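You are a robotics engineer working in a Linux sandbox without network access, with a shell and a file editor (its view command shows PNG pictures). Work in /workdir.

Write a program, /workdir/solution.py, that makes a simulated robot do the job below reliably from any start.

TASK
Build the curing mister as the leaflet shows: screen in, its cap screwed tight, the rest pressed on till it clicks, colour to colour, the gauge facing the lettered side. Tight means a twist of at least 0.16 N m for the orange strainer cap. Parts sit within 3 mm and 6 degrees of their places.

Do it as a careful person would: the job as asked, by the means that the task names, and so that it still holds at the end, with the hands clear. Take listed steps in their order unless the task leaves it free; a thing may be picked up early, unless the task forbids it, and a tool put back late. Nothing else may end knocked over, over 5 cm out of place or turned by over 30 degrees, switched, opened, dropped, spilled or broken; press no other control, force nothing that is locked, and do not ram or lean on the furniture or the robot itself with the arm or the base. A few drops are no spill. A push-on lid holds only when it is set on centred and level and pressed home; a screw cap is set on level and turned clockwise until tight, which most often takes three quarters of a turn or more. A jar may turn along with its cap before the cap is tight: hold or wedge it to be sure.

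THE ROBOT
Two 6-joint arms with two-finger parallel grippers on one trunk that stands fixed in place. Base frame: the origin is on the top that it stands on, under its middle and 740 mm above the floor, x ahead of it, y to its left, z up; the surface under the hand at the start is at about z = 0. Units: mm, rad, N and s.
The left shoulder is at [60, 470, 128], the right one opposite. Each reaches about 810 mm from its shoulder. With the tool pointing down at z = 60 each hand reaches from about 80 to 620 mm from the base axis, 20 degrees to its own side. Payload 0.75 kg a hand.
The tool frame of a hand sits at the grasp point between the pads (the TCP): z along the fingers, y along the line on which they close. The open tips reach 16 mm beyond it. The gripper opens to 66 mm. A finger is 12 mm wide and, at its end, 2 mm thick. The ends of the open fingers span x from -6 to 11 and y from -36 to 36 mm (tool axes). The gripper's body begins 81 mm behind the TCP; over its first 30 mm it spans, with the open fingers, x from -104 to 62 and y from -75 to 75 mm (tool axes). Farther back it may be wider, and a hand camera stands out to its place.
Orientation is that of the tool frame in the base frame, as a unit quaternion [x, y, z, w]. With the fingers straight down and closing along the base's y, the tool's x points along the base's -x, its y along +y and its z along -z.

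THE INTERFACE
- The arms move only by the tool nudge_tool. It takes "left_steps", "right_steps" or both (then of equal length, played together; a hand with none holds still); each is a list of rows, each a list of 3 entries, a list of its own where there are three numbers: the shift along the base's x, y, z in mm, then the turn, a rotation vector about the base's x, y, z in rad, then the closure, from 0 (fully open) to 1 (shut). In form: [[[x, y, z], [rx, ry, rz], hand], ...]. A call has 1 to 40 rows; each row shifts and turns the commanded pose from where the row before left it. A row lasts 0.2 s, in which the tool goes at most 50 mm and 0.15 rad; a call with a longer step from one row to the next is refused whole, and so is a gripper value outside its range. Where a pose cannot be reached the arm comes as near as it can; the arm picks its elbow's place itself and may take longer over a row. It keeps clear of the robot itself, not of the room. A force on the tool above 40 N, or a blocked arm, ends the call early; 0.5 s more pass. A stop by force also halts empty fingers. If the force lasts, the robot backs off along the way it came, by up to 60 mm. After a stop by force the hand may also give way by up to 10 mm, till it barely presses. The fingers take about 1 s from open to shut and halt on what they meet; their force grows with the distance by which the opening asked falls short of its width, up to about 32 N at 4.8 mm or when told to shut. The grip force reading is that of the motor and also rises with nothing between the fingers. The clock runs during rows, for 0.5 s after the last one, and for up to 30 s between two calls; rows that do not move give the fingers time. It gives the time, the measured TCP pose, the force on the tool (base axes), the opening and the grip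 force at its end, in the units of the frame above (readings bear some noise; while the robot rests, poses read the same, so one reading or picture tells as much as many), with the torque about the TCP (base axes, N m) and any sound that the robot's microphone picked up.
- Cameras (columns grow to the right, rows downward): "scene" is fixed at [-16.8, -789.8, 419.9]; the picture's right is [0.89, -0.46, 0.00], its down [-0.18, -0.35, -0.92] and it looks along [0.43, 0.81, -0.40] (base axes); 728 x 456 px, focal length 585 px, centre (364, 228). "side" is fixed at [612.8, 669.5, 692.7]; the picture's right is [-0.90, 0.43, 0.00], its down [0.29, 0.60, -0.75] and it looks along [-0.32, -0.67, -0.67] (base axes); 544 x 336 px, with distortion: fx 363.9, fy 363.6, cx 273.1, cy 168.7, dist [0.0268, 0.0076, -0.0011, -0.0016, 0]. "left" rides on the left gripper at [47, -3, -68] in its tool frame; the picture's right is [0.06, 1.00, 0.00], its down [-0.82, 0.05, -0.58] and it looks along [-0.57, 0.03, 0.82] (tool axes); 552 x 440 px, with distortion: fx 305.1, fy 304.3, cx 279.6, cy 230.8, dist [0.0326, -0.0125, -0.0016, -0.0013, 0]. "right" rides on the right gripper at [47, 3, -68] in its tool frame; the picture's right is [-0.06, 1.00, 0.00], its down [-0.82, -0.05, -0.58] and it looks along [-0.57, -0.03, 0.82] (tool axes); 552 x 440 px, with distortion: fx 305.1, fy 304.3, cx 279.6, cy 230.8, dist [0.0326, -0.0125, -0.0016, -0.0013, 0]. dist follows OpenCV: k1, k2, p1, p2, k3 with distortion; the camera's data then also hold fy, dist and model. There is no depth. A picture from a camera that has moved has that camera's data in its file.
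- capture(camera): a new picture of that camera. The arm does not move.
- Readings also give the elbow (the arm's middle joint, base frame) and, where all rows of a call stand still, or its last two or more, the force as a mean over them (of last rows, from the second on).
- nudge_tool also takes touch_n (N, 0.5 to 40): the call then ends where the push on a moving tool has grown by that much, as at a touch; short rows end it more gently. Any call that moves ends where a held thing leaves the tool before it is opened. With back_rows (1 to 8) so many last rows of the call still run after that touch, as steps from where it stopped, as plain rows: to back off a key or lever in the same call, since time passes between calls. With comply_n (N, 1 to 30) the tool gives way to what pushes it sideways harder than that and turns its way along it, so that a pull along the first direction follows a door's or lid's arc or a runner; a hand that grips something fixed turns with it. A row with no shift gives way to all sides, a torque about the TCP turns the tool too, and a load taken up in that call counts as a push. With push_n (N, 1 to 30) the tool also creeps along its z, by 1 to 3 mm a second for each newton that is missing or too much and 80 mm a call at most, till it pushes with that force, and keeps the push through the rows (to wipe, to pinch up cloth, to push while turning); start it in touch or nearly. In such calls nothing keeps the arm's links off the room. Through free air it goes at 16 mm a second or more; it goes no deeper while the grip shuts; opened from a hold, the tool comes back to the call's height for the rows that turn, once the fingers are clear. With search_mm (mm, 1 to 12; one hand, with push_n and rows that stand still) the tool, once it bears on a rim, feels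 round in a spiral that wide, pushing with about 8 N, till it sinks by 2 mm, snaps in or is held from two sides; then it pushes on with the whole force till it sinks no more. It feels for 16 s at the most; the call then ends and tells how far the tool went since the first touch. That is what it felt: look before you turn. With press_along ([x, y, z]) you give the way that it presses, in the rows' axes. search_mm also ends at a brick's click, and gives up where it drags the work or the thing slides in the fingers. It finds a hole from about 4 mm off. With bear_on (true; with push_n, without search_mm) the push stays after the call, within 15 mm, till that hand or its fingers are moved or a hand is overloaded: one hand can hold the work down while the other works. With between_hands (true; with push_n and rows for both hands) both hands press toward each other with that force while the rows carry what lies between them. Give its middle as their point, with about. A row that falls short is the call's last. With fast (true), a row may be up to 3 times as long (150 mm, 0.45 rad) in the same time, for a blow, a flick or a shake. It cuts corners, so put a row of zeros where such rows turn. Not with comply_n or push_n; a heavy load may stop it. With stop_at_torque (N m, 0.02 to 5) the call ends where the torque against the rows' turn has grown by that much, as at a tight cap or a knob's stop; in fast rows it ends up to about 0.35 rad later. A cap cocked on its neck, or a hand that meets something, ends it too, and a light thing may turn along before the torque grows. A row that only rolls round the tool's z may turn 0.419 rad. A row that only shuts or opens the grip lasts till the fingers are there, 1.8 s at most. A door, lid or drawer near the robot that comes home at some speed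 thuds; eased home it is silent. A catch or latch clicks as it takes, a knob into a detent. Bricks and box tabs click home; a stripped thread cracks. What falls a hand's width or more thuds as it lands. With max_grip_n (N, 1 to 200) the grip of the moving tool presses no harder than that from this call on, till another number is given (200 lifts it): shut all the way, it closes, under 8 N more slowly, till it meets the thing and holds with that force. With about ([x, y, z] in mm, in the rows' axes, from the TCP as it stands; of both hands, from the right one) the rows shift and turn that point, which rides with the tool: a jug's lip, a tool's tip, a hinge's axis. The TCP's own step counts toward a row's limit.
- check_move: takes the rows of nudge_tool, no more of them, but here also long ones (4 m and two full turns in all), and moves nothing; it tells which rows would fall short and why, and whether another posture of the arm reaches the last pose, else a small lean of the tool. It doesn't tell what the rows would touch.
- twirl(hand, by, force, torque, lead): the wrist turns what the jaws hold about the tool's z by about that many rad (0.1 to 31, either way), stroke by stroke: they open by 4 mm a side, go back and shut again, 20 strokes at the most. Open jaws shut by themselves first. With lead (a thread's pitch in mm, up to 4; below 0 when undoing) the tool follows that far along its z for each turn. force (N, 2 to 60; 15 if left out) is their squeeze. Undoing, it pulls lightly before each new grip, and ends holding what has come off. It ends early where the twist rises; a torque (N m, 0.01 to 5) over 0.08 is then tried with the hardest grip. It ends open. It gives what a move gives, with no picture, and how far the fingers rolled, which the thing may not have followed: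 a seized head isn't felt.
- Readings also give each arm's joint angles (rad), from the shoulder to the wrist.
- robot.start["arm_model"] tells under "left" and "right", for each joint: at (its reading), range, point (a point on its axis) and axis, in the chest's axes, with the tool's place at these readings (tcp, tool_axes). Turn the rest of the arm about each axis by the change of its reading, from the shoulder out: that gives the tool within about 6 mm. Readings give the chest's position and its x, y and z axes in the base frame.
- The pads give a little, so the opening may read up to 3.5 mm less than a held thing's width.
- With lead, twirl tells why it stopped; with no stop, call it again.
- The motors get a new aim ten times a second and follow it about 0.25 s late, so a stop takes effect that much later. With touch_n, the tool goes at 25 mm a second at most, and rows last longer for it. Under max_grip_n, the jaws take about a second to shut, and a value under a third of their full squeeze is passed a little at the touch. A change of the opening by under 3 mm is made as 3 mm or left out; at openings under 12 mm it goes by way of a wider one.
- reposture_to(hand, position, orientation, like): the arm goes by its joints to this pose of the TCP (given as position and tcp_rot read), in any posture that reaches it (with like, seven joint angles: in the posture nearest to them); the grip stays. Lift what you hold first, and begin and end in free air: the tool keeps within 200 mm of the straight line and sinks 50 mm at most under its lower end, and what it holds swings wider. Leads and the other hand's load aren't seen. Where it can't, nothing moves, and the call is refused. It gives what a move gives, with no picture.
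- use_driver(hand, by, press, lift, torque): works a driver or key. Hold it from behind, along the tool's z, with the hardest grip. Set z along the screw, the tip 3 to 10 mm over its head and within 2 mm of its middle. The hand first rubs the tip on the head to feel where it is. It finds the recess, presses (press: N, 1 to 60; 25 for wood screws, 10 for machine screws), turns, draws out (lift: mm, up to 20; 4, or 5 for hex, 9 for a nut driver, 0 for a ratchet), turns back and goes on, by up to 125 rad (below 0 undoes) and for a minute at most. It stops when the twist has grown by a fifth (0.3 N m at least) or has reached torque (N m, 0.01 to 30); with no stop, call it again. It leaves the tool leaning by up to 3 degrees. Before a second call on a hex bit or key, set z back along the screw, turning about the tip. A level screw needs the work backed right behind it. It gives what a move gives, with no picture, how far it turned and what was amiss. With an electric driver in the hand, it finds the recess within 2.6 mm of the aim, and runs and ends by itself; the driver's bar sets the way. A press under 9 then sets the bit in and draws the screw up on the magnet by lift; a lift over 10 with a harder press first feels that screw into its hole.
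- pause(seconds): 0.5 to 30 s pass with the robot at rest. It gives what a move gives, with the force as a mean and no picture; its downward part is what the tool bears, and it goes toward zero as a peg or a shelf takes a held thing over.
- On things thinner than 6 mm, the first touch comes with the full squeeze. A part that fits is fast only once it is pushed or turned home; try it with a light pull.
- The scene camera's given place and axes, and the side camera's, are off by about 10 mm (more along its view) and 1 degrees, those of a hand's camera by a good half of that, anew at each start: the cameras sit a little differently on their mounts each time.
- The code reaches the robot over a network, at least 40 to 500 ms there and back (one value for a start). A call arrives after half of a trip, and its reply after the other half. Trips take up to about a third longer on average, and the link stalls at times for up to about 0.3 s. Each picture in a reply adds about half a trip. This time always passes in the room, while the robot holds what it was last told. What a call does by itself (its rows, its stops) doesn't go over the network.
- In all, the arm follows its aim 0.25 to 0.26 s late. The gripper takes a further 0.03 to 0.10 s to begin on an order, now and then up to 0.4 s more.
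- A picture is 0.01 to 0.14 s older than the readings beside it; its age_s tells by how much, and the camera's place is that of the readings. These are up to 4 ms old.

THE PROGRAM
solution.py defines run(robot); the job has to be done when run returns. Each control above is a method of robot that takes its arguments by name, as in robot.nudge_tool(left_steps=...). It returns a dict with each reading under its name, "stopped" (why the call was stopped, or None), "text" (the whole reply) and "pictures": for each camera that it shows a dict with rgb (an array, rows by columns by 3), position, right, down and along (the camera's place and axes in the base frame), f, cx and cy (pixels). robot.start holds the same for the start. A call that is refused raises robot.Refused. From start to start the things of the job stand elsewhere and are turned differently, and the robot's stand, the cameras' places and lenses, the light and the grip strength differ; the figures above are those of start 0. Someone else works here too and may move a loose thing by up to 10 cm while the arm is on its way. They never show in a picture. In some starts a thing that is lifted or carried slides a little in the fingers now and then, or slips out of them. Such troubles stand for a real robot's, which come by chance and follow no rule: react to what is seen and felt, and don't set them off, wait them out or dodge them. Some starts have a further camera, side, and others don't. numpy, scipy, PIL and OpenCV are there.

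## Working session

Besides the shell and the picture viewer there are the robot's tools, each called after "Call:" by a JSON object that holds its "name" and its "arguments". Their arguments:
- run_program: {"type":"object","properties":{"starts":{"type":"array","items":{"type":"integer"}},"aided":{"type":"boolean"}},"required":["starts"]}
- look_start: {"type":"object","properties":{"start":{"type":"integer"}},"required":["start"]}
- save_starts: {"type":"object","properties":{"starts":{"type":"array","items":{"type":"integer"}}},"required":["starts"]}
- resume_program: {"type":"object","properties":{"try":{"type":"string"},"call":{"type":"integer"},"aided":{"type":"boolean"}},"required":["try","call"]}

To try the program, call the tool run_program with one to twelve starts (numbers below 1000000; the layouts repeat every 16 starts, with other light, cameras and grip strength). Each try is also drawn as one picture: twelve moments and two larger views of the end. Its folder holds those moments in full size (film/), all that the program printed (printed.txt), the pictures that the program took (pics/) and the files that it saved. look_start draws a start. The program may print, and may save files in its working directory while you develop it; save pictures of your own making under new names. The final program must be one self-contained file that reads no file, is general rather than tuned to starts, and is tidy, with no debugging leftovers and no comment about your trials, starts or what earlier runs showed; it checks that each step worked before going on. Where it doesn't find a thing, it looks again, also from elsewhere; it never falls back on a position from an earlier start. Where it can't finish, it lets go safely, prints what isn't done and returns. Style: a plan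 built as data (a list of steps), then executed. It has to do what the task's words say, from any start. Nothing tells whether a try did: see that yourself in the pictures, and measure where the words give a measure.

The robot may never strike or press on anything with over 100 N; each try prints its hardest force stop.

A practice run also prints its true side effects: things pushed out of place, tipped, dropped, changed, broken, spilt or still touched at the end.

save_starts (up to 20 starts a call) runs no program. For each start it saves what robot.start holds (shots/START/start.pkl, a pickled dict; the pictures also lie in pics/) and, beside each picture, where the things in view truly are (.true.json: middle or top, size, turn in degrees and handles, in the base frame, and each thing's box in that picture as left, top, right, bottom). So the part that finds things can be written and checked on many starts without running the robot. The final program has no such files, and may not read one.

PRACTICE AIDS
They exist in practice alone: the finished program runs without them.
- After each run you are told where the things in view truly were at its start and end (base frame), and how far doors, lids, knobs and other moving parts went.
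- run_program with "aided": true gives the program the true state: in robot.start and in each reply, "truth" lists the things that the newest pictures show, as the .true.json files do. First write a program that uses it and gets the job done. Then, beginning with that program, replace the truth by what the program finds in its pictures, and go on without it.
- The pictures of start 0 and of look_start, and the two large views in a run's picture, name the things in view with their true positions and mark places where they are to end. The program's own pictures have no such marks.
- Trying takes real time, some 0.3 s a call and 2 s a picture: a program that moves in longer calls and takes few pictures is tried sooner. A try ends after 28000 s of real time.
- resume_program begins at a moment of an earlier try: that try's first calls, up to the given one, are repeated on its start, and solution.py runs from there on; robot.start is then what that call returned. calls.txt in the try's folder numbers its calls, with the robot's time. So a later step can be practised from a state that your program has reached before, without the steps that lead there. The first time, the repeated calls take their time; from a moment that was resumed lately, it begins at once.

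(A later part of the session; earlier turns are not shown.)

```bash
cd /workdir && cat src/40_search.py src/45_calibration.py src/50_arm.py
```

```text
# ---------------------------------------------------------------- finding things in pictures

def resting_poses(part, states):
    """Poses from rows of: middle x, y, z, heading, tilt, roll."""
    x, y, z, yaw, tilt, roll = states.T
    return shift(x, y, z) @ turn(Z, yaw) @ turn(Y, tilt) @ turn(Z, roll) @ shift(z=-part.length / 2)


def level_poses(states):
    return shift(*states.T[:3]) @ turn(Z, states[:, 3])


def colour_patches(view, cells, material, smallest, largest):
    """Pixel lists of the connected patches of a material's colour whose area (mm^2) is plausible."""
    evidence = EVIDENCE[cells, MATERIALS.index(material)]
    mask = cv2.morphologyEx((evidence > 0.3).astype(np.uint8), cv2.MORPH_OPEN, np.ones((3, 3), np.uint8))
    count, labels, stats, centres = cv2.connectedComponentsWithStats(mask)
    falls = -rotate(view.camera, view.rays(centres))[:, 2]
    areas = stats[:, cv2.CC_STAT_AREA] * ((view.camera[2, 3] - 25) / np.maximum(falls, 0.01) / view.focal[0]) ** 2
    return [np.argwhere(labels[top:top + height, left:left + width] == label)[:, ::-1] + [left, top]
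            for label, (left, top, width, height, _) in enumerate(stats)
            if label and falls[label] > 0.3 and smallest < areas[label] < largest]


def lay_over(view, patch, shape, material, poses):
    """The x and y shifts that put the material, or a piece of it, roughly onto the patch."""
    points, _, _, materials = shape.skin
    pieces = shape.cones[shape.cones[:, 9] == MATERIALS.index(material)]
    centres = np.vstack([pieces[:, :3] + pieces[:, 3:6] * pieces[:, 6:7] / 2, points[materials == MATERIALS.index(material)].mean(0)])
    points = apply(poses, RANDOM.choice(centres, len(poses))[:, None])[:, 0]
    share = RANDOM.random((len(poses), 1)) ** 2
    rays = rotate(view.camera, view.rays(share * RANDOM.choice(patch, len(poses)) + (1 - share) * patch.mean(0)))
    eye = view.camera[:3, 3]
    return (eye + rays * ((points[:, 2] - eye[2]) / rays[:, 2])[:, None] - points)[:, :2]


def climb(states, score, jitter, apart, keep, least=3, tries=30):
    """Random local search; returns the best few states that differ by more than `apart`."""
    for spread in (1.0, 0.6, 0.35, 0.2, 0.0):
        scores, best = score(states), []
        while len(best) < keep and np.isfinite(scores).any():
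            best.append(states[scores.argmax()])
            steps = states - best[-1]
            steps[:, 3:] = wrap(steps[:, 3:])
            scores[(abs(steps) < apart).all(1)] = -np.inf
        states = np.repeat(best, tries, axis=0)
        states = np.vstack([best, states + RANDOM.normal(size=states.shape) * jitter * spread])
        keep = max(least, keep - 1)
    return np.array(best)


def search_block(shape, view, others):
    """The best fit of the block anywhere in the view."""
    seeds = []
    for patch in sorted(colour_patches(view, view.cells, "block", 1500, 1e5), key=len)[-3:]:
        states = np.c_[np.zeros((200, 2)), np.full(200, BLOCK_TOP), RANDOM.uniform(-np.pi, np.pi, 200)]
        states[:, :2] = lay_over(view, patch, shape, "block", level_poses(states))
        seeds.append(states)
    if not seeds:
        return Fit(np.eye(4), np.zeros((6, 6)), 0.0, 0)
    best = climb(np.vstack(seeds), lambda states: agreement(shape, level_poses(states), view)[1],
                 [14, 14, 0, 0.12], [25, 25, 1, 0.4], keep=7)
    guesses = [pose @ turn(Z, angle) for pose in level_poses(best)[:2] for angle in (0, np.pi)]
    return max((fit_edges(shape, guess, [view], stiffness((15, 15, 15, 4, 4, 4)), others, (12, 8, 5, 3, 2, 2))
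                for guess in guesses), key=lambda fit: fit.support * np.sqrt(fit.count))


def search_board(views, block, assembly):
    """The fit of the board that lies under the block, with its pegs on the far side."""
    def wood_within(states):
        return np.array([wood @ (abs(apply(inv(pose), points)[:, :2]) < BOARD_HALF).all(1) for pose in level_poses(states)])

    points = block[:3, 3] * [1, 1, 0] + RANDOM.uniform([-350, -650, BOARD_TOP], [350, 650, BOARD_TOP], (15000, 3))
    cells = [view.cells_at(view.pixels(apply(inv(view.camera), points)), without(view, [(assembly, block)], 3)) for view in views]
    wood = EVIDENCE[cells, MATERIALS.index("wood")].sum(0).clip(-1, 1)
    states = np.r_[block[:2, 3], BOARD_TOP, 0] + RANDOM.uniform(-1, 1, (150, 4)) * [120, 200, 0, 0.1]
    for spread in (1.0, 0.3):
        states = climb(states, wood_within, spread * np.array([25, 40, 0, 0.05]), [5, 5, 1, 0.02], keep=3, least=1)
    return fit_edges(BOARD, level_poses(states)[0], views, stiffness((20, 20, 0.01, 0.001, 0.001, 3)), [(assembly, block)], (12, 8, 5))


def without(view, scene, grow, cells=None):
    """The view's colour cells, less those that the scene explains."""
    mask = view.silhouette([(shape, inv(view.camera) @ pose) for shape, pose in scene], grow)
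    return np.where(mask, UNSEEN, view.cells if cells is None else cells)


def halo(part, poses, view, cells):
    """Evidence for the part's colour just outside of it, which speaks for a larger thing."""
    points, normals, areas, materials = (values[::2] for values in part.shape.skin)
    poses = inv(view.camera) @ poses
    points, normals = apply(poses, points + 3.5 * normals), rotate(poses, normals)
    sideways = abs((points * normals).sum(-1)) < 0.3 * norm(points)
    evidence = EVIDENCE[view.cells_at(view.pixels(points), cells), materials]
    return (2 * areas * sideways * np.maximum(evidence, 0)).sum(-1)


def search_part(room, part, views, masked, allowed, effort):
    """For each way of resting, the poses that match the colours best; `allowed` vets the middle's place."""
    def score(states):
        poses, total = resting_poses(part, states), np.zeros(len(states))
        for view, cells in zip(views, masked):
            shown = view.shows(view.pixels(apply(inv(view.camera), states[:, :3])), -20)
            if shown.any():
                total[shown] += agreement(part.shape, poses[shown], view, cells)[1] - halo(part, poses[shown], view, cells)
        return np.where(allowed(states[:, :3]), total - 0.1 * abs(total) * (room.gap(part, poses) / 4) ** 2, -1e9)

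    def seeds(tilt, count):
        found = [np.zeros((0, 6))]
        for view, colour, patch in patches:
            states = np.c_[np.zeros((count, 2)), np.full(count, 20.0), RANDOM.uniform(-np.pi, np.pi, count),
                           np.full(count, tilt), RANDOM.choice([-90, 90], count) * DEG]
            for _ in range(2):
                states[:, :2] += lay_over(view, patch, part.shape, colour, resting_poses(part, states))
                states[:, 2] -= room.gap(part, resting_poses(part, states)) * RANDOM.choice([1, 1, 1, 0.5], count)
            found.append(states[allowed(states[:, :3])])
        return np.vstack(found)

    def nearly_allowed(view, patch):
        ray, eye = rotate(view.camera, view.rays(patch.mean(0))), view.camera[:3, 3]
        return allowed(eye + ray * (20 - eye[2]) / ray[2] + RANDOM.normal(size=(30, 3)) * [part.length / 3, part.length / 3, 0]).any()

    patches = [(view, colour, patch) for view, cells in zip(views, masked) for colour in part.colours
               for patch in colour_patches(view, cells, colour, 40, 6000) if nearly_allowed(view, patch)]
    spin = 0 if part.round else 0.3
    stances = [(part.lying, 40, [4, 4, 2.5, 0.3, 0.1, 0], 6, 3), (0, 8 if part.round else 24, [4, 4, 2, spin, 0, 0], 3, 2)]
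    stances += [(np.pi, 8, [4, 4, 2, 0, 0, 0], 2, 1)] * part.stands_on_head
    guesses = []
    for tilt, count, jitter, keep, least in stances:
        states, keep, least = seeds(tilt, count * effort), keep * effort, least * effort
        if tilt == 0 and len(states) and part.round:
            on_pegs = np.c_[apply(room.board, np.c_[PEGS, [part.length / 2] * len(PEGS)]), np.zeros((len(PEGS), 3))]
            states = np.vstack([states, on_pegs])
        if len(states):
            best = climb(states, score, jitter, [9, 9, 30, 0.9 if jitter[3] else 9, 0.7, 9 if part.round else 1], keep, least, 24)
            guesses += list(zip(score(best), resting_poses(part, best)))
    top = max([value for value, _ in guesses], default=0)
    return [pose for value, pose in guesses if value > min(0.4 * top, top - 300)]


def turned_over(part, pose):
    return pose @ shift(z=part.length) @ turn(Y, np.pi)


def socket_shows(part, pose, views):
    """Positive where the end at the part's origin shows a dark bore, negative where it is plainly closed."""
    angles = np.linspace(0, 2 * np.pi, 24, endpoint=False)
    ring = np.c_[np.cos(angles), np.sin(angles), np.zeros(24)]
    circles, total = np.array([0.55 * part.bore * ring, (part.bore + part.grips[0][1]) / 2 * ring]), 0.0
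    for view in views:
        seen = inv(view.camera) @ pose
        facing, pixels = unit(seen[:3, 3]) @ seen[:3, 2], view.pixels(apply(seen, circles))
        if facing > 0.3 and (view.cells_at(pixels) != UNSEEN).all():
            inside, around = np.log(np.median(view.sample(pixels).mean(2), axis=1) + 8)
            total += (facing - 0.2) * min(around - inside - 0.13, 0.2)
    return total


def resting_prior(part, pose):
    """How firmly a fit is tied to the pose in which the part rests."""
    if abs(pose[2, 2]) > 0.8:
        return stiffness((5, 5, 2, 0.5, 0.5, 0.5 if part.round else 30))
    return stiffness((5, 5, 2, 0.5, 4, 20), turn(Z, heading(pose[:, 2])))


def judge(room, part, guess, views, masked, reaches=(8, 5, 3, 2)):
    """How well the guess fits, from 0 to 1, once it is refined in the views that show it best; and its new pose."""
    seen = np.array([agreement(part.shape, guess, *pair) for pair in zip(views, masked)])
    worth = seen[:, 0] / norm(np.array([view.camera[:3, 3] for view in views]) - guess[:3, 3]) ** 2
    chosen = [index for index in np.argsort(worth)[-3:] if worth[index] > 0.25 * worth.max()]
    fit = fit_edges(part.shape, guess, [views[index] for index in chosen], resting_prior(part, guess),
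                    room.scene(guess[:3, 3], part), reaches, play=0.8 if len(chosen) > 1 else 0.01)
    area, colour = sum((np.array(agreement(part.shape, fit.pose, views[index], masked[index])) for index in chosen), np.zeros(2))
    return fit.support * min(1, fit.count / 40) * (0.7 + 0.3 * colour / max(area, 1)), fit.pose


def locate(room, parts, views, allowed, on_block=False, effort=1):
    """The merit and pose of those parts that are found in the views, at places that allowed(part, points) admits."""
    def match(part):
        guesses = search_part(room, part, views, masked, lambda points: allowed(part, points), effort)
        return max([judge(room, part, guess, views, masked) for guess in guesses], key=lambda result: result[0], default=(0, None))

    known = [(Shape(room.assembly.cones) if on_block else room.assembly, room.block)]
    known += [(part.shape, part.pose) for part in room.loose() if part not in parts]
    masked = [without(view, known, 4) for view in views]
    matches, found = {part: match(part) for part in parts}, {}
    while matches:
        part = max(matches, key=lambda part: matches[part][0] + 0.002 * part.length)
        merit, pose = matches.pop(part)
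        if merit > 0.4:
            if part.bore:
                pose = max((pose, turned_over(part, pose)), key=lambda way: socket_shows(part, way, views) + 0.01 * way[2, 2])
            found[part] = merit, pose
            masked = [without(view, [(part.shape, pose)], 4, cells) for view, cells in zip(views, masked)]
            for other, (_, place) in matches.items():
                if place is not None and distances(np.array(cylinders(part.shape, pose)), other.middle(place)[None]).min() < 12:
                    matches[other] = match(other)
    return found


def find_in_hand(part, grasp, view, others):
    """The fit of a held part, looked for around the pose in the tool frame that it should have."""
    def slid(states):
        x, _, z, pitch = states.T
        return view.tool @ shift(x + PAD[0], 0, z + PAD[2]) @ turn(Y, pitch) @ shift(*-PAD) @ grasp

    prior = stiffness((4, 0.6, 4, 1.5, 8, 1.5 if part.round else 3), view.tool)
    fits = [fit_edges(part.shape, view.tool @ grasp, [view], prior, others, (14, 9, 5, 3, 2, 2))]
    if fits[0].support < 0.75:
        states = RANDOM.normal(size=(300, 4)) * [5, 0, 5, 0.3]
        best = climb(states, lambda states: agreement(part.shape, slid(states), view)[1] - halo(part, slid(states), view, None),
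                     [2, 0, 2, 0.1], [4, 1, 4, 0.15], keep=4)
        fits += [fit_edges(part.shape, guess, [view], prior, others, (9, 5, 3, 2, 2)) for guess in slid(best)]
    return max(fits, key=lambda fit: fit.support * min(1, fit.count / 40) + 0.05 * (fit is fits[0]))
# ---------------------------------------------------------------- hand-eye calibration

class Calibration:
    """A Kalman filter over each arm's joint offsets and tool offset, and the block's pose."""

    ARM = {"left": 0, "right": 12}
    BLOCK_AT = 24
    TOOL_OFFSET = np.array([0.0, 0, 0, 0, 0, 0])
    ARM_SPREAD = np.r_[[1.5 * DEG] * 6, [1.5] * 3, [0.3 * DEG] * 3]

    def __init__(self):
        self.state = np.zeros(30)
        self.covariance = np.diag(np.r_[self.ARM_SPREAD, self.ARM_SPREAD, np.ones(6)] ** 2)
        self.block_guess = np.eye(4)

    def _correction(self, hand, state):
        values = state[self.ARM[hand]:][:12]
        return values[:6], moved(np.eye(4), values[6:] + self.TOOL_OFFSET)

    def true_tool(self, hand, reading, state=None):
        """Where the fingers are when the tool's pose reads as given."""
        offsets, tool_offset = self._correction(hand, self.state if state is None else state)
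        joints = inverse(SIDES[hand], reading)
        return forward(SIDES[hand], joints + offsets) @ inv(forward(SIDES[hand], joints)) @ reading @ tool_offset

    def tool_at(self, hand, joints):
        offsets, tool_offset = self._correction(hand, self.state)
        return forward(SIDES[hand], joints + offsets) @ tool_offset

    def joints_for(self, hand, tool):
        """The joint readings at which the fingers are at the given pose."""
        offsets, tool_offset = self._correction(hand, self.state)
        return inverse(SIDES[hand], tool @ inv(tool_offset)) - offsets

    @property
    def block(self):
        return moved(self.block_guess, self.state[self.BLOCK_AT:])

    def restart_block(self, pose):
        self.block_guess = shift(pose[0, 3], pose[1, 3], BLOCK_TOP) @ turn(Z, heading(pose[:, 0]))
        self.state[self.BLOCK_AT:] = self.covariance[self.BLOCK_AT:] = self.covariance[:, self.BLOCK_AT:] = 0
        self.covariance[self.BLOCK_AT:, self.BLOCK_AT:] = np.diag([30, 30, 0.3, 0.05 * DEG, 0.05 * DEG, 10 * DEG]) ** 2

    def loosen_block(self):
        """Allows for the block having been nudged."""
        self.covariance[self.BLOCK_AT:, self.BLOCK_AT:] += np.diag([1, 1, 0, 0, 0, 0.4 * DEG]) ** 2

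    def observe(self, hand, reading, tool, fit):
        """Takes in a fit of the block made with the tool taken to be at `tool`; False if it is implausible."""
        in_tool = inv(tool) @ fit.pose

        def miss(state):
            return between(moved(self.block_guess, state[self.BLOCK_AT:]), self.true_tool(hand, reading, state) @ in_tool)

        lever = np.eye(6)
        lever[:3, 3:] = np.cross(np.eye(3), fit.pose[:3, 3] - tool[:3, 3]).T
        noise = (1.5 * np.linalg.inv(fit.information + 1e-6 * np.eye(6))
                 + lever @ np.linalg.inv(stiffness((0.4, 0.4, 0.4, 0.15, 0.15, 0.15))) @ lever.T)
        state = self.state
        for _ in range(3):
            now = miss(state)
            slopes = np.array([miss(state + step) - now for step in 1e-5 * np.eye(30)]).T / 1e-5
            surprise = slopes @ (state - self.state) - now
            weight = np.linalg.inv(slopes @ self.covariance @ slopes.T + noise)
            gain = self.covariance @ slopes.T @ weight
            state = self.state + gain @ surprise
        self.surprise = surprise @ weight @ surprise
        if self.surprise > 60:
            return False
        self.state, self.covariance = state, self.covariance - gain @ slopes @ self.covariance
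        return True
# ---------------------------------------------------------------- one arm

OPEN_WIDTH = 66.0
JOINT_STIFFNESS = np.array([125.0, 220, 400, 30, 37, 20])


class Lag:
    """A Kalman filter per joint for how far it trails its aim: an offset, and friction against its way."""

    def __init__(self, side):
        self.side, self.ways = side, np.zeros(6)
        self.state = np.tile([0.0, 1.0], (6, 1))
        self.covariance = np.tile(np.diag([0.3 * DEG, 0.15]) ** 2, (6, 1, 1))

    def usual(self, joints):
        """The usual sag and friction of the joints; the shoulder's grow with the reach."""
        reach = norm(links(self.side, joints)[1][:2, 3] - shoulder(self.side)[:2])
        return (np.array([0, 0.6 - 0.004 * reach, 0, 0, -0.2, 0]) * DEG,
                np.array([0.15, 0.25 + 0.0019 * reach, 0.3, 0.1, 0.15, 0.1]) * DEG)

    def expected(self, joints, ways):
        sag, friction = self.usual(joints)
        return sag + self.state[:, 0] + self.state[:, 1] * friction * ways

    def learn(self, aim, joints, travel, slid):
        """Takes in where the joints that slid came to rest."""
        self.covariance[:, 0, 0] += (0.05 * DEG) ** 2 + (0.006 * norm(travel)) ** 2
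        self.covariance[:, 1, 1] += (0.1 * norm(travel)) ** 2 * (self.covariance[:, 1, 1] < 0.02)
        surprise = aim - joints - self.expected(joints, self.ways)
        terms = np.c_[np.ones(6), self.usual(joints)[1] * self.ways] * (slid | (surprise * self.ways > 0))[:, None]
        spread = np.einsum("jab,jb->ja", self.covariance, terms)
        gain = spread / ((spread * terms).sum(1, keepdims=True) + (0.15 * DEG) ** 2)
        self.state += gain * surprise[:, None]
        self.covariance -= gain[:, :, None] * spread[:, None]


class Arm:
    """Moves one arm by its joints, making up for their friction, and takes its camera's pictures."""

    def __init__(self, robot, hand, calibration):
        self.robot, self.hand, self.side, self.calibration = robot, hand, SIDES[hand], calibration
        self.reply, self.heard, self.lag = robot.start, "", Lag(self.side)
        self.aim, self.closure = self.joints, 1 - self.width / OPEN_WIDTH
        self.mount = self.given_mount = inv(self.reading) @ View(robot.start["pictures"][hand]).reported
        self.held = self.grasp = self.radius = None

    @property
    def reading(self):
        return frame(Rotation.from_quat(self.reply[self.hand + "_tcp_rot"]).as_matrix(), self.reply[self.hand + "_position"])

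    @property
    def joints(self):
        return inverse(self.side, self.reading)

    @property
    def tool(self):
        return self.calibration.true_tool(self.hand, self.reading)

    @property
    def width(self):
        return self.reply[self.hand + "_width"]

    @property
    def clicked(self):
        return "snap" in self.heard or "click" in self.heard

    def joints_for(self, tool):
        return self.calibration.joints_for(self.hand, tool)

    def tool_at(self, joints):
        return self.calibration.tool_at(self.hand, joints)

    def take_aim(self):
        """Commands the pose that the arm is in, so that the aim is known."""
        self.aim = self.joints
        self.reply = self.robot.reposture_to(
            hand=self.hand, position=self.reply[self.hand + "_position"], orientation=self.reply[self.hand + "_tcp_rot"],
            like=self.reply[self.hand + "_joint angles"])

    def send(self, aims, **options):
        """Plays joint aims as rows, split where they are too long; False if the motion was cut short."""
        rows, pose = [], forward(self.side, self.aim)
        for aim in aims:
            rates = np.c_[jacobian(self.side, self.aim) @ (aim - self.aim), jacobian(self.side, aim) @ (aim - self.aim)]
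            count = int(max(norm(rates[:3].T).max() / 42, norm(rates[3:].T).max() / 0.125, abs(aim - self.aim).max() / 0.14)) + 1
            for target in forward(self.side, np.linspace(self.aim, aim, count + 1)[1:]):
                step, pose = between(pose, target), target
                pieces = int(max(norm(step[:3]) / 49, norm(step[3:]) / 0.148)) + 1
                rows += [[(step[:3] / pieces).tolist(), (step[3:] / pieces).tolist(), float(np.clip(self.closure, 0, 1))]] * pieces
            self.aim = aim
        for first in range(0, len(rows), 40):
            self.reply = self.robot.nudge_tool(**{self.hand + "_steps": rows[first:first + 40]}, **options)
            self.heard += str(self.reply.get("heard") or "")
            if self.reply["stopped"]:
                self.aim, self.lag.ways = self.joints, np.zeros(6)
                return False
        return True

    def follow(self, path, free=True, **options):
        """Goes through the joint readings given, leading each joint by its lag; free: nothing will be touched."""
        start, ways, aims = self.joints, self.lag.ways, []
        turned_at, idle = start, (abs(np.array(path) - start) < 0.03 * DEG).all(0)
        for here, there in zip([start, *path], path):
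            before, ways = ways, np.where(abs(there - here) > 0.03 * DEG, np.sign(there - here), ways)
            turned_at = np.where(ways != before, here, turned_at)
            if (ways != before)[:3].any() and abs(there - here).max() > 0.01:
                aims.append(here + self.lag.expected(here, ways))
            aims.append(there + self.lag.expected(there, ways))
        if not self.send(np.where(idle, self.aim, aims + aims[-1:]), **options):
            return False
        self.lag.ways = ways
        if free:
            self.lag.learn(self.aim, self.joints, self.joints - start, (self.joints - turned_at) * ways > 0.15 * DEG)
        return True

    def relax(self):
        """Takes the aim back to where the arm is, so that it no longer presses."""
        self.lag.ways = np.zeros(6)
        for _ in range(2):
            self.send([self.joints + self.lag.expected(self.joints, 0)] * 2)

    def straight(self, target, step=8.0, **options):
        start = self.tool
        way = between(start, target)
        count = int(max(norm(way[:3]) / step, norm(way[3:]) / 0.08)) + 1
        return self.follow([self.joints_for(moved(start, way * share)) for share in np.arange(1, count + 1) / count], **options)

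    def jacobian_at(self, point):
        """Motion of a point that rides with the tool, and the tool's turn, per turn of each joint."""
        rates = jacobian(self.side, self.joints)
        rates[:3] += np.cross(rates[3:].T, point - self.tool[:3, 3]).T
        return rates

    def fine_step(self, target, point):
        """Joint steps for a small, exact move of a point of the tool; the wrist stands in for big joints that would stick."""
        wanted = self.joints_for(target) - self.joints
        used = (wanted * self.lag.ways > 0.12 * DEG) | (abs(wanted) > np.array([0.3, 0.35, 0.4, -1, -1, -1]) * DEG)
        rates = self.jacobian_at(point) / np.array([0.15, 0.15, 1.0, DEG, DEG, DEG])[:, None]
        step = np.zeros(6)
        step[used] = np.linalg.lstsq(rates[:, used], rates @ wanted, rcond=None)[0]
        return step

    def settle(self, target, point, sideways, upward, tries=6, free=True):
        """Steers until the point, given where it is to be, is there within the tolerances (mm)."""
        in_tool = apply(inv(target), point)
        for _ in range(tries):
            miss = point - apply(self.tool, in_tool)
            if norm(miss[:2]) < sideways and abs(miss[2]) < upward and norm(between(self.tool, target)[3:]) < 1.5 * DEG:
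                return True
            self.follow([self.joints + self.fine_step(target, point - miss)], free or miss[2] > 0)
        return False

    def wiggle_to(self, target, point, radius):
        """Goes slowly to a pose close by, while the wrist leads a point of the tool round in small circles."""
        angles = np.linspace(0, 6 * np.pi, 19)[1:]
        circles = np.c_[np.cos(angles), np.sin(angles)] * radius * np.minimum(angles, angles[-1] - angles).clip(0, 2)[:, None] / 2
        path = np.linspace(self.joints, self.joints + self.fine_step(target, point), 19)[1:]
        path[:, 3:5] += circles @ np.linalg.pinv(self.jacobian_at(point)[:2, 3:5], 0.2).T
        return self.follow(list(path), free=False)

    def wind_up(self, point, force):
        """How far beyond their places the joints must aim for a point of the tool to press down with a force."""
        return -force * self.jacobian_at(point)[2] / 1000 / JOINT_STIFFNESS

    def twist(self, point):
        """The torque on the tool about the upright axis through a point, in N m and anticlockwise."""
        lever = (self.tool[:3, 3] - point) / 1000
        return (self.reply[self.hand + "_torque"] + np.cross(lever, self.reply[self.hand + "_contact_force"]))[2]

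    def set_width(self, width, **options):
        self.closure = 1 - width / OPEN_WIDTH
        self.send([self.aim], **options)

    def look(self):
        reply = self.robot.capture(camera=self.hand)
        view, self.heard = View(reply["pictures"][self.hand]), self.heard + str(reply.get("heard") or "")
        view.hand, view.reading = self.hand, view.reported @ inv(self.given_mount)
        view.blockers = finger_scene(inv(self.mount), self.width)
        self.place_view(view)
        return view

    def place_view(self, view):
        view.tool = self.calibration.true_tool(self.hand, view.reading)
        view.camera = view.tool @ self.mount
```

```bash
cd /workdir && cat src/60_planning.py src/70_watching.py
```

```text
# ---------------------------------------------------------------- planning

LEANS = np.array([0, 12, 24, 34, 44, 54, 64, 78, 95, 112, 126, 140]) * DEG
BACK_OFF, LIFT, FINGER_PLAY = 38.0, 32.0, 7.0
RELAY_COST, NEVER = 3.0, 1e6


class Setback(Exception):
    """Something did not go as planned."""


@dataclass
class Leg:
    """One pick and place: the tool's pose in the part's frame, and where the part goes (None: to its seat)."""
    arm: Arm
    grip: np.ndarray
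    radius: float
    spot: np.ndarray
    cost: float


def opening(radius):
    return min(OPEN_WIDTH, 2 * (radius + FINGER_PLAY))


def grips_of(part):
    """Rows of radius and lean, and the tool's poses in the part's frame; leaning forward puts the camera below."""
    rows, tools = [], []
    for height, radius, spin in part.grips:
        body = gripper_spheres(2 * radius)[1]
        for lean in np.unique(np.r_[LEANS, -LEANS]):
            tool = shift(z=height) @ turn(Z, spin * DEG) @ turn(Y, np.pi - lean) @ shift(*-PAD)
            if clearance(cylinders(part.shape, inv(tool)), body[None, :, :3], body[:, 3])[0] > 2:
                rows.append((radius, lean))
                tools.append(tool)
    return np.array(rows), np.array(tools)


def spun(part, poses, count=24):
    """Each pose, or stack of poses, turned about the part's axis in all ways that make no difference."""
    if not part.round:
        return poses[..., None, :, :]
    level = np.arctan2(poses[..., 2, 1], poses[..., 2, 0]) * (abs(poses[..., 2, 2]) < 0.8)
    return poses[..., None, :, :] @ turn(Z, level[..., None] + np.arange(count) * 2 * np.pi / count)


def posture_cost(joints):
    """Grows as the elbow nears its stretch and the wrist its ends."""
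    near_end = np.maximum(0.15 - np.minimum(joints - JOINT_LOW, JOINT_HIGH - joints), 0) / 0.15
    cost = (np.maximum(0.95 - joints[..., 2], 0) / 0.2) ** 2 + (near_end[..., 3:] ** 2).sum(-1) + 0.1 * joints[..., 3] ** 2
    return np.where(within_limits(joints), cost, NEVER)


class Planner:
    """Chooses paths, viewpoints and grips that keep clear of the room."""

    def __init__(self, room, arms):
        self.room, self.arms = room, arms

    def clearance(self, arm, joints, width, but=None, enough=20.0, loaded=False):
        """Distance of hand and forearm from all things; the fingertips may come close to the floor."""
        spheres = np.vstack(gripper_spheres(width) + ((shape_spheres(arm.held.shape, arm.grasp),) if loaded else ()))
        elbow, wrist, _ = links(arm.side, joints)
        forearm = np.linspace(elbow[:, :3, 3], wrist[:, :3, 3], 6, axis=1)[:, 2:]
        centres = np.concatenate([apply(arm.tool_at(joints), spheres[:, :3]), forearm], 1)
        radii = np.r_[spheres[:, 3], [42] * 4]
        return np.minimum(clearance(self.room.floors(), centres, radii, enough) + 3.5,
                          clearance(self.room.things(but), centres, radii, enough))

    def path(self, arm, goal, width):
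        """Joint readings that lead to the goal's, closer together where there is little room."""
        def line(start, end):
            count = int(max(norm(between(arm.tool_at(start), arm.tool_at(end))[:3]) / 14, abs(end - start).max() / 0.05)) + 2
            joints = np.linspace(start, end, count)
            return joints, self.clearance(arm, joints, width, enough=60.0, loaded=arm.held is not None)

        def slack(joints, room):
            tools = arm.tool_at(joints)[:, :3, 3]
            needs = [spare - 2 + 0.2 * norm(tools - arm.tool_at(end)[:3, 3]) for end, spare in zip(ends, spares)]
            return (room - np.minimum(np.minimum(*needs), 28)).min()

        def ways_out(end):
            tool = arm.tool_at(end)
            found = [arm.joints_for(shift(z=up) @ tool @ shift(z=-back))
                     for up, back in ((50, 0), (0, 60), (50, 50), (110, 0), (30, 130), (110, 70), (180, 40))]
            found += [end + [0, -up, fold, 0, 0, 0] for up, fold in ((0.15, 0.1), (0.35, 0.25), (0.6, 0.5))]
            return [end] + [joints for joints in found if within_limits(joints, -0.03)]

        ends = arm.joints, goal
        spares = [min(line(end, end)[1][0], 15) for end in ends]
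        routes = [np.array([ends[0], first, second, goal]) for first in ways_out(ends[0]) for second in ways_out(goal)]
        routes.sort(key=lambda route: norm(np.diff(route, axis=0) * [2, 2, 1.5, 0.5, 0.7, 0.3]).sum())
        lines, best = {}, (-np.inf, None)
        for route in routes:
            pieces = []
            for index in (0, 2, 1):
                key = route[index:index + 2].tobytes()
                if key not in lines:
                    joints, room = line(*route[index:index + 2])
                    lines[key] = slack(joints, room), joints, room
                pieces.insert(index, lines[key])
                if lines[key][0] <= best[0]:
                    break
            else:
                best = min(piece[0] for piece in pieces), pieces
            if best[0] >= 0:
                break
        if best[0] < -12:
            raise Setback("no clear way")
        path = []
        for _, joints, room in best[1]:
            lengths = norm(np.diff(arm.tool_at(joints)[:, :3, 3], axis=0)) / np.clip(0.7 * room[1:], 8, 40)
            rows = np.r_[0, np.cumsum(np.maximum(lengths, abs(np.diff(joints, axis=0)).max(1) / 0.12))]
            shares = np.interp(np.linspace(0, rows[-1], int(rows[-1] + 1.99))[1:], rows, np.linspace(0, 1, len(rows)))
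            path += [joints[0] + (joints[-1] - joints[0]) * share for share in shares]
        return path or [goal]

    def viewpoint(self, arm, target, distance, elevation, earlier=(), but=None):
        """Joint readings from which the camera sees the target, from another side than in the earlier views."""
        count = 4000
        rise, away = np.minimum(elevation + RANDOM.normal(0, 12, count), 88), distance * RANDOM.uniform(0.95, 1.9, count) ** 1.3
        bearing, roll = RANDOM.uniform(-np.pi, np.pi, (2, count))
        cameras = (shift(*target) @ turn(Z, bearing) @ turn(Y, (90 + rise) * DEG) @ turn(Z, roll)
                   @ turn(X, -8 * DEG))
        ways = rotate(cameras, np.array([[0, -np.sin(8 * DEG), np.cos(8 * DEG)]]))[:, 0]
        cameras[:, :3, 3] -= ways * away[:, None]
        joints = arm.joints_for(cameras @ inv(arm.mount))
        costs = (posture_cost(joints) + 0.7 * norm((joints - arm.joints) * [1, 1, 1, 0.7, 0.7, 0.6])
                 + ((rise - elevation) / 14) ** 2 + 5 * (away / distance - 1))
        for view in earlier:
            costs += 3 * np.exp(-(norm(ways - unit(target - view.camera[:3, 3])) / 0.6) ** 2)
        best = np.argsort(costs)[:250]
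        room = self.clearance(arm, joints[best], OPEN_WIDTH, enough=30.0, loaded=arm.held is not None)
        sight = target - ways[best, None] * np.linspace(30, distance, 16)[:, None]
        hidden = clearance(self.room.things(but), sight, np.zeros(16), 12.0) < 12
        costs = costs[best] + 3 * hidden + (30 - room) / 5 + NEVER * (room < 18)
        if costs.min() >= NEVER:
            raise Setback("no place to look from")
        return joints[best[costs.argmin()]]

    def grip_costs(self, arm, part, tools, radius, rise, needed=1.5):
        """Cost of holding the part with each tool pose, coming in along the fingers and rising with it."""
        flat, costs = tools.reshape(-1, 4, 4), np.full(tools[..., 0, 0].size, NEVER)
        rows = np.nonzero((flat[:, 2, 2] < -0.35) & (abs(flat[:, 2, 1]) < 0.25))[0]
        costs[rows], least = 0, np.full(len(costs), 15.0)
        for up, back, width in ((0, 0, opening(radius)), (0, BACK_OFF, opening(radius)), (rise, 0, 2 * radius)):
            joints = arm.joints_for(shift(z=up) @ flat[rows] @ shift(z=-back))
            costs[rows] = np.maximum(costs[rows], posture_cost(joints))
            joints, rows = joints[costs[rows] < NEVER], rows[costs[rows] < NEVER]
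            if len(rows):
                least[rows] = np.minimum(least[rows], self.clearance(arm, joints, width, part, 15.0))
                rows = rows[least[rows] > needed]
        costs += np.where(least > needed, (5 / np.maximum(least, 1.5)) ** 2, NEVER) + (flat[:, 2, 1] / 0.15) ** 2
        return costs.reshape(tools.shape[:-2])

    def cost_table(self, part, poses, rise):
        """Costs by pose, arm and grip, and spin, for a stack of spun poses."""
        rows, grips = grips_of(part)
        costs = np.zeros((len(poses), len(self.arms), len(grips), poses.shape[1]))
        for index, arm in enumerate(self.arms):
            for radius in np.unique(rows[:, 0]):
                same = rows[:, 0] == radius
                costs[:, index, same] = self.grip_costs(arm, part, poses[:, None] @ grips[same, None], radius, rise)
        return costs.reshape(len(poses), -1, poses.shape[1])

    def free_spots(self, part, count=36):
        """Places on the table to set the part down, spread out around the block."""
        room, reach = self.room, part.length / 2
        points = np.c_[RANDOM.uniform([100, -350], [520, 400], (1500, 2)), np.zeros(1500)]
        points[:, 2] = room.ground(points)
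        spare = distances(np.array(room.things(part)), points + [0, 0, 10]).min(1) - reach
        points = points[room.in_work_area(points) & (spare > 25) & (abs(room.beyond_board(points)) > reach + 12)]
        spots = []
        for point in sorted(points, key=lambda point: abs(point[1]) + RANDOM.uniform(0, 100)):
            if len(spots) < count and all(norm(point - spot) > 35 + 0.12 * abs(point[1]) for spot in spots):
                spots.append(point)
        return np.array(spots).reshape(-1, 3)

    def placements(self, part):
        """Stacks of spun poses in which the part can be set down, with what each costs."""
        spots = self.free_spots(part)
        places = shift(*spots.T)[:, None] @ turn(Z, np.arange(8) * 45 * DEG + RANDOM.uniform(0, 1, (len(spots), 1)))
        standing = spun(part, places[:, 0], 12) if part.round else places.reshape(-1, 1, 4, 4)
        stacks = [(standing, (part.length / part.grips[0][1] / 6) ** 2)]
        if part.round:
            lying = (places @ turn(Y, part.lying) @ shift(z=-part.length / 2)).reshape(-1, 4, 4)
            stacks.append((spun(part, shift(z=-self.room.gap(part, lying)) @ lying, 2), 0.7))
        return stacks

    def route(self, part):
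        """The first leg of the cheapest way to the seat, by up to two stops on the table."""
        rows, grips = grips_of(part)
        poses = spun(part, np.array([part.pose] + [turned_over(part, part.pose)] * part.reversible))
        picks = self.cost_table(part, poses, LIFT)
        first = picks.min((0, 2))
        last = self.cost_table(part, spun(part, self.room.seat(part)[None]), part.entry + LIFT).min((0, 2))
        last += np.tile((rows[:, 1] / (42 * DEG)) ** 2 * (1 + part.seat[2] / 100) + 0.4 * (rows[:, 1] < 0), len(self.arms))
        onward, stops = last.copy(), [None] * len(last)
        if (first + last).min() > first.min() + last.min() + RELAY_COST or (first + last).min() >= NEVER:
            stacks = self.placements(part)
            tables = [self.cost_table(part, stack, LIFT) for stack, _ in stacks]
            holds, spins = np.vstack([table.min(2) for table in tables]), np.vstack([table.argmin(2) for table in tables])
            places = [(spun_poses, cost) for stack, cost in stacks for spun_poses in stack]
            for _ in range(2):
                by_place = holds + ((holds + onward).min(1) + [cost for _, cost in places] + RELAY_COST)[:, None]
                for grip in np.nonzero(by_place.min(0) < onward)[0]:
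                    place = by_place[:, grip].argmin()
                    onward[grip], stops[grip] = by_place[place, grip], places[place][0][spins[place, grip]]
        best = (first + onward).argmin()
        if first[best] + onward[best] >= NEVER:
            raise Setback("no grip leads to the seat")
        part.pose = poses[np.unravel_index(picks[:, best].argmin(), picks[:, best].shape)]
        return Leg(self.arms[best // len(grips)], grips[best % len(grips)], rows[best % len(grips), 0], stops[best],
                   first[best] + onward[best])

    def best_spin(self, arm, radius, pose, rise):
        """The pose turned about the held part's axis in the way that suits the arm best."""
        poses = spun(arm.held, pose, 48)
        costs = self.grip_costs(arm, arm.held, poses @ inv(arm.grasp), radius, rise)
        if costs.min() >= NEVER:
            raise Setback("the grip does not suit the place")
        return poses[costs.argmin()]

    def stroke(self, part):
        """The arm and the tool poses, in the seat's frame, for the best clockwise stroke about the seat's axis."""
        (rows, grips), spins = grips_of(part), turn(Z, -np.arange(72) * 5 * DEG)
        costs = self.cost_table(part, (self.room.seat(part) @ spins)[None], 8.0)[0]
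        best = 0, None, None
        for index, row in enumerate(np.tile(costs, 2)):
            ease = np.exp(-(rows[index % len(grips), 1] / (30 * DEG)) ** 2)
            for first in range(72):
                run = np.cumprod(row[first:first + 37] < 3.5).sum()
                value = ease * (1 / (1 + row[first:first + run])).sum()
                if run > 4 and value > best[0]:
                    best = value, self.arms[index // len(grips)], np.roll(spins, -first, 0)[:run] @ grips[index % len(grips)]
        if not best[0]:
            raise Setback("no room to turn it")
        return best[1:]
# ---------------------------------------------------------------- getting about and looking

class Watcher:
    """Moves the arms through the room, one at a time, and keeps the room's model up to date."""

    def __init__(self, robot):
        self.calibration = Calibration()
        self.room = Room(self.calibration)
        self.arms = [Arm(robot, hand, self.calibration) for hand in SIDES]
        self.planner = Planner(self.room, self.arms)
        self.active, self.rejected, self.last_seen, self.block_in_doubt = None, [], {}, False

    @staticmethod
    def rest_joints(arm):
        return arm.joints_for(shift(270, -440 * arm.side, 290) @ turn(Y, np.pi))

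    def park(self):
        if self.active:
            self.travel(self.active, self.rest_joints(self.active))
            self.active = None

    def use(self, arm):
        if arm is not self.active:
            self.park()
            self.active = arm

    def travel(self, arm, joints, width=None):
        """Goes to the joint readings by a clear way, after parking the other arm; the fingers may open on the way."""
        self.use(arm)
        if width is not None and width < arm.width:
            arm.set_width(width)
        path = self.planner.path(arm, joints, arm.width)
        if not arm.follow(path):
            arm.straight(shift(z=30) @ arm.tool)
            raise Setback("the arm was stopped on its way")
        if width is not None and width > arm.width + 3:
            arm.set_width(width)

    def nearest_arm(self, point):
        return min(self.arms, key=lambda arm: norm(point - shoulder(arm.side)) - 60 * (arm is self.active))

    def look_at(self, arm, point, distance, elevation, earlier=(), but=None):
        self.use(arm)
        self.travel(arm, self.planner.viewpoint(arm, point, distance, elevation, earlier, but), None if arm.held else OPEN_WIDTH)
        return arm.look()

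    def get_ready(self):
        """Parks the arms and finds out how the cameras sit on the hands."""
        for arm in self.arms:
            arm.follow([self.rest_joints(arm)], free=False)
        for arm in self.arms:
            arm.take_aim()
            for angle in np.array([0, 50, -50, 100]) * DEG:
                arm.follow([self.rest_joints(arm) + [0, 0, 0, 0, 0, angle]])
                views, widths = [], []
                for width in (28, OPEN_WIDTH):
                    arm.set_width(width)
                    views.append(arm.look())
                    widths.append(arm.width)
                mount = fit_mount(views, widths, arm.given_mount)
                if mount is not None:
                    arm.mount = mount
                    break
            else:
                raise Setback("the fingers do not show in the pictures")

    def others_than_block(self, arm, view):
        held = [(arm.held.shape, view.tool @ arm.grasp)] if arm.held else []
        return held + [(part.shape, part.pose) for part in self.room.loose() if self.room.beyond_block(part.middle()) < 80]

    def take_in(self, arm, view, fit):
        """Calibrates on a fit of the block, if it is a good one."""
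        good = fit.support > 0.5 and fit.count > 50 and self.calibration.observe(arm.hand, view.reading, view.tool, fit)
        arm.place_view(view)
        return good

    def block_in_place(self, arm, view, extra=()):
        fit = fit_edges(self.room.assembly, self.room.block, [view], stiffness((8, 8, 8, 3, 3, 3)),
                        self.others_than_block(arm, view) + list(extra), (12, 8, 5, 3, 2, 2))
        return self.take_in(arm, view, fit)

    def find_block(self, arm, count, anew=True):
        """Looks at the block from several sides. anew: it may be anywhere; else only this arm's calibration is in doubt."""
        room, views, good = self.room, [], 0
        middle = room.block[:3, 3] if room.block[2, 3] else np.array([380, 40, BLOCK_TOP])
        for attempt in range(count + 5):
            target = room.block[:3, 3] if good else middle + RANDOM.normal(size=3) * [20, 40, 0] * min(attempt, 3)
            views.append(self.look_at(arm, target, 230 if good else 330, 52 if good else 62, views))
            if good and self.block_in_place(arm, views[-1]):
                good += 1
            else:
                fit = search_block(room.assembly, views[-1], self.others_than_block(arm, views[-1]))
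                if fit.support > 0.55 and fit.count > 100:
                    if anew or attempt > count:
                        self.calibration.restart_block(fit.pose)
                        good = 0
                    good += self.take_in(arm, views[-1], fit)
            if good >= count:
                return views
        raise Setback("the block is not to be seen")

    def sweep(self, arm, places):
        return [self.look_at(arm, np.array([x, 40 - arm.side * y, 15.0]), 270, 62) for x, y in places]

    def note(self, found):
        for part, (_, pose) in found.items():
            part.pose, part.confirmed = pose, False

    def admits(self, part, points, centre=None, radius=np.inf):
        """Where a part may be: in the work area, near the centre, and not where a close look has ruled it out."""
        allowed = self.room.in_work_area(points) & (norm(points[:, :2] - (0 if centre is None else centre[:2])) < radius)
        for other, place in self.rejected:
            allowed &= (other is not part) | (norm(points - place) > 15)
        return allowed

    def survey(self):
        """Calibrates both arms on the block, then finds the board and all loose parts."""
        room, views = self.room, []
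        for arm in self.arms:
            views += self.find_block(arm, 4 if room.board is None else 2, anew=not views)[:2]
            views += self.sweep(arm, ((470, 210), (500, 400), (320, 430), (170, 330), (300, 260), (170, 130)))
        for view in views:
            self.arms[view.hand == "right"].place_view(view)
        if room.board is None:
            room.board = search_board(views, room.block, room.assembly).pose
        for on_block in (False, True):
            missing = [part for part in room.parts.values() if not (part.fitted or part.held) and (part.pose is None or not on_block)]
            for part in missing:
                part.pose = None
            self.note(locate(room, missing, views, self.admits, on_block, 4 if len(missing) < 4 else 1))
        self.rejected = [(part, place) for part, place in self.rejected if part.pose is not None]

    def search_near(self, part, centre):
        """Looks for a part that has moved or fallen."""
        arm, views = self.nearest_arm(centre), []
        for _ in range(2):
            views.append(self.look_at(arm, centre * [1, 1, 0] + [0, 0, 15], 270, 65, views))
        for on_block in (False, True):
            if part.pose is None:
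                self.note(locate(self.room, [part], views, lambda part, points: self.admits(part, points, centre, 220), on_block, 3))

    def inspect(self, part):
        """Makes sure from close by what the part is and how it rests."""
        room, centre, views = self.room, part.middle(), []
        arm = self.nearest_arm(centre)
        for elevation in (55, 42):
            views.append(self.look_at(arm, centre, 125 + 0.6 * part.length, elevation, views, part))
        rivals = [other for other in room.parts.values() if not (other.fitted or other.confirmed or other is part)
                  and (other.pose is None or set(other.colours) & set(part.colours) and norm(other.middle() - centre) > 70)]
        part.pose = None
        found = locate(room, [part] + rivals, views, lambda other, points: norm(points - centre) < (60 if other is part else 20),
                       room.beyond_block(centre) < 30)
        found = {other: match for other, match in found.items() if match[0] > (0.45 if other is part else 0.6)}
        self.note(found)
        for other in found:
            other.confirmed = True
        if part not in found:
            self.rejected.append((part, centre))
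            self.last_seen[part] = centre

    def find(self, part):
        """Sees to it that the part's pose is known for sure."""
        surveys = 0
        for _ in range(8):
            if part.pose is not None and part.confirmed:
                return
            if part.pose is not None:
                self.inspect(part)
            elif part in self.last_seen:
                self.search_near(part, self.last_seen.pop(part))
            elif surveys < 2:
                surveys += 1
                self.survey()
        if part.pose is None or not part.confirmed:
            raise Setback("it is not to be found")
```

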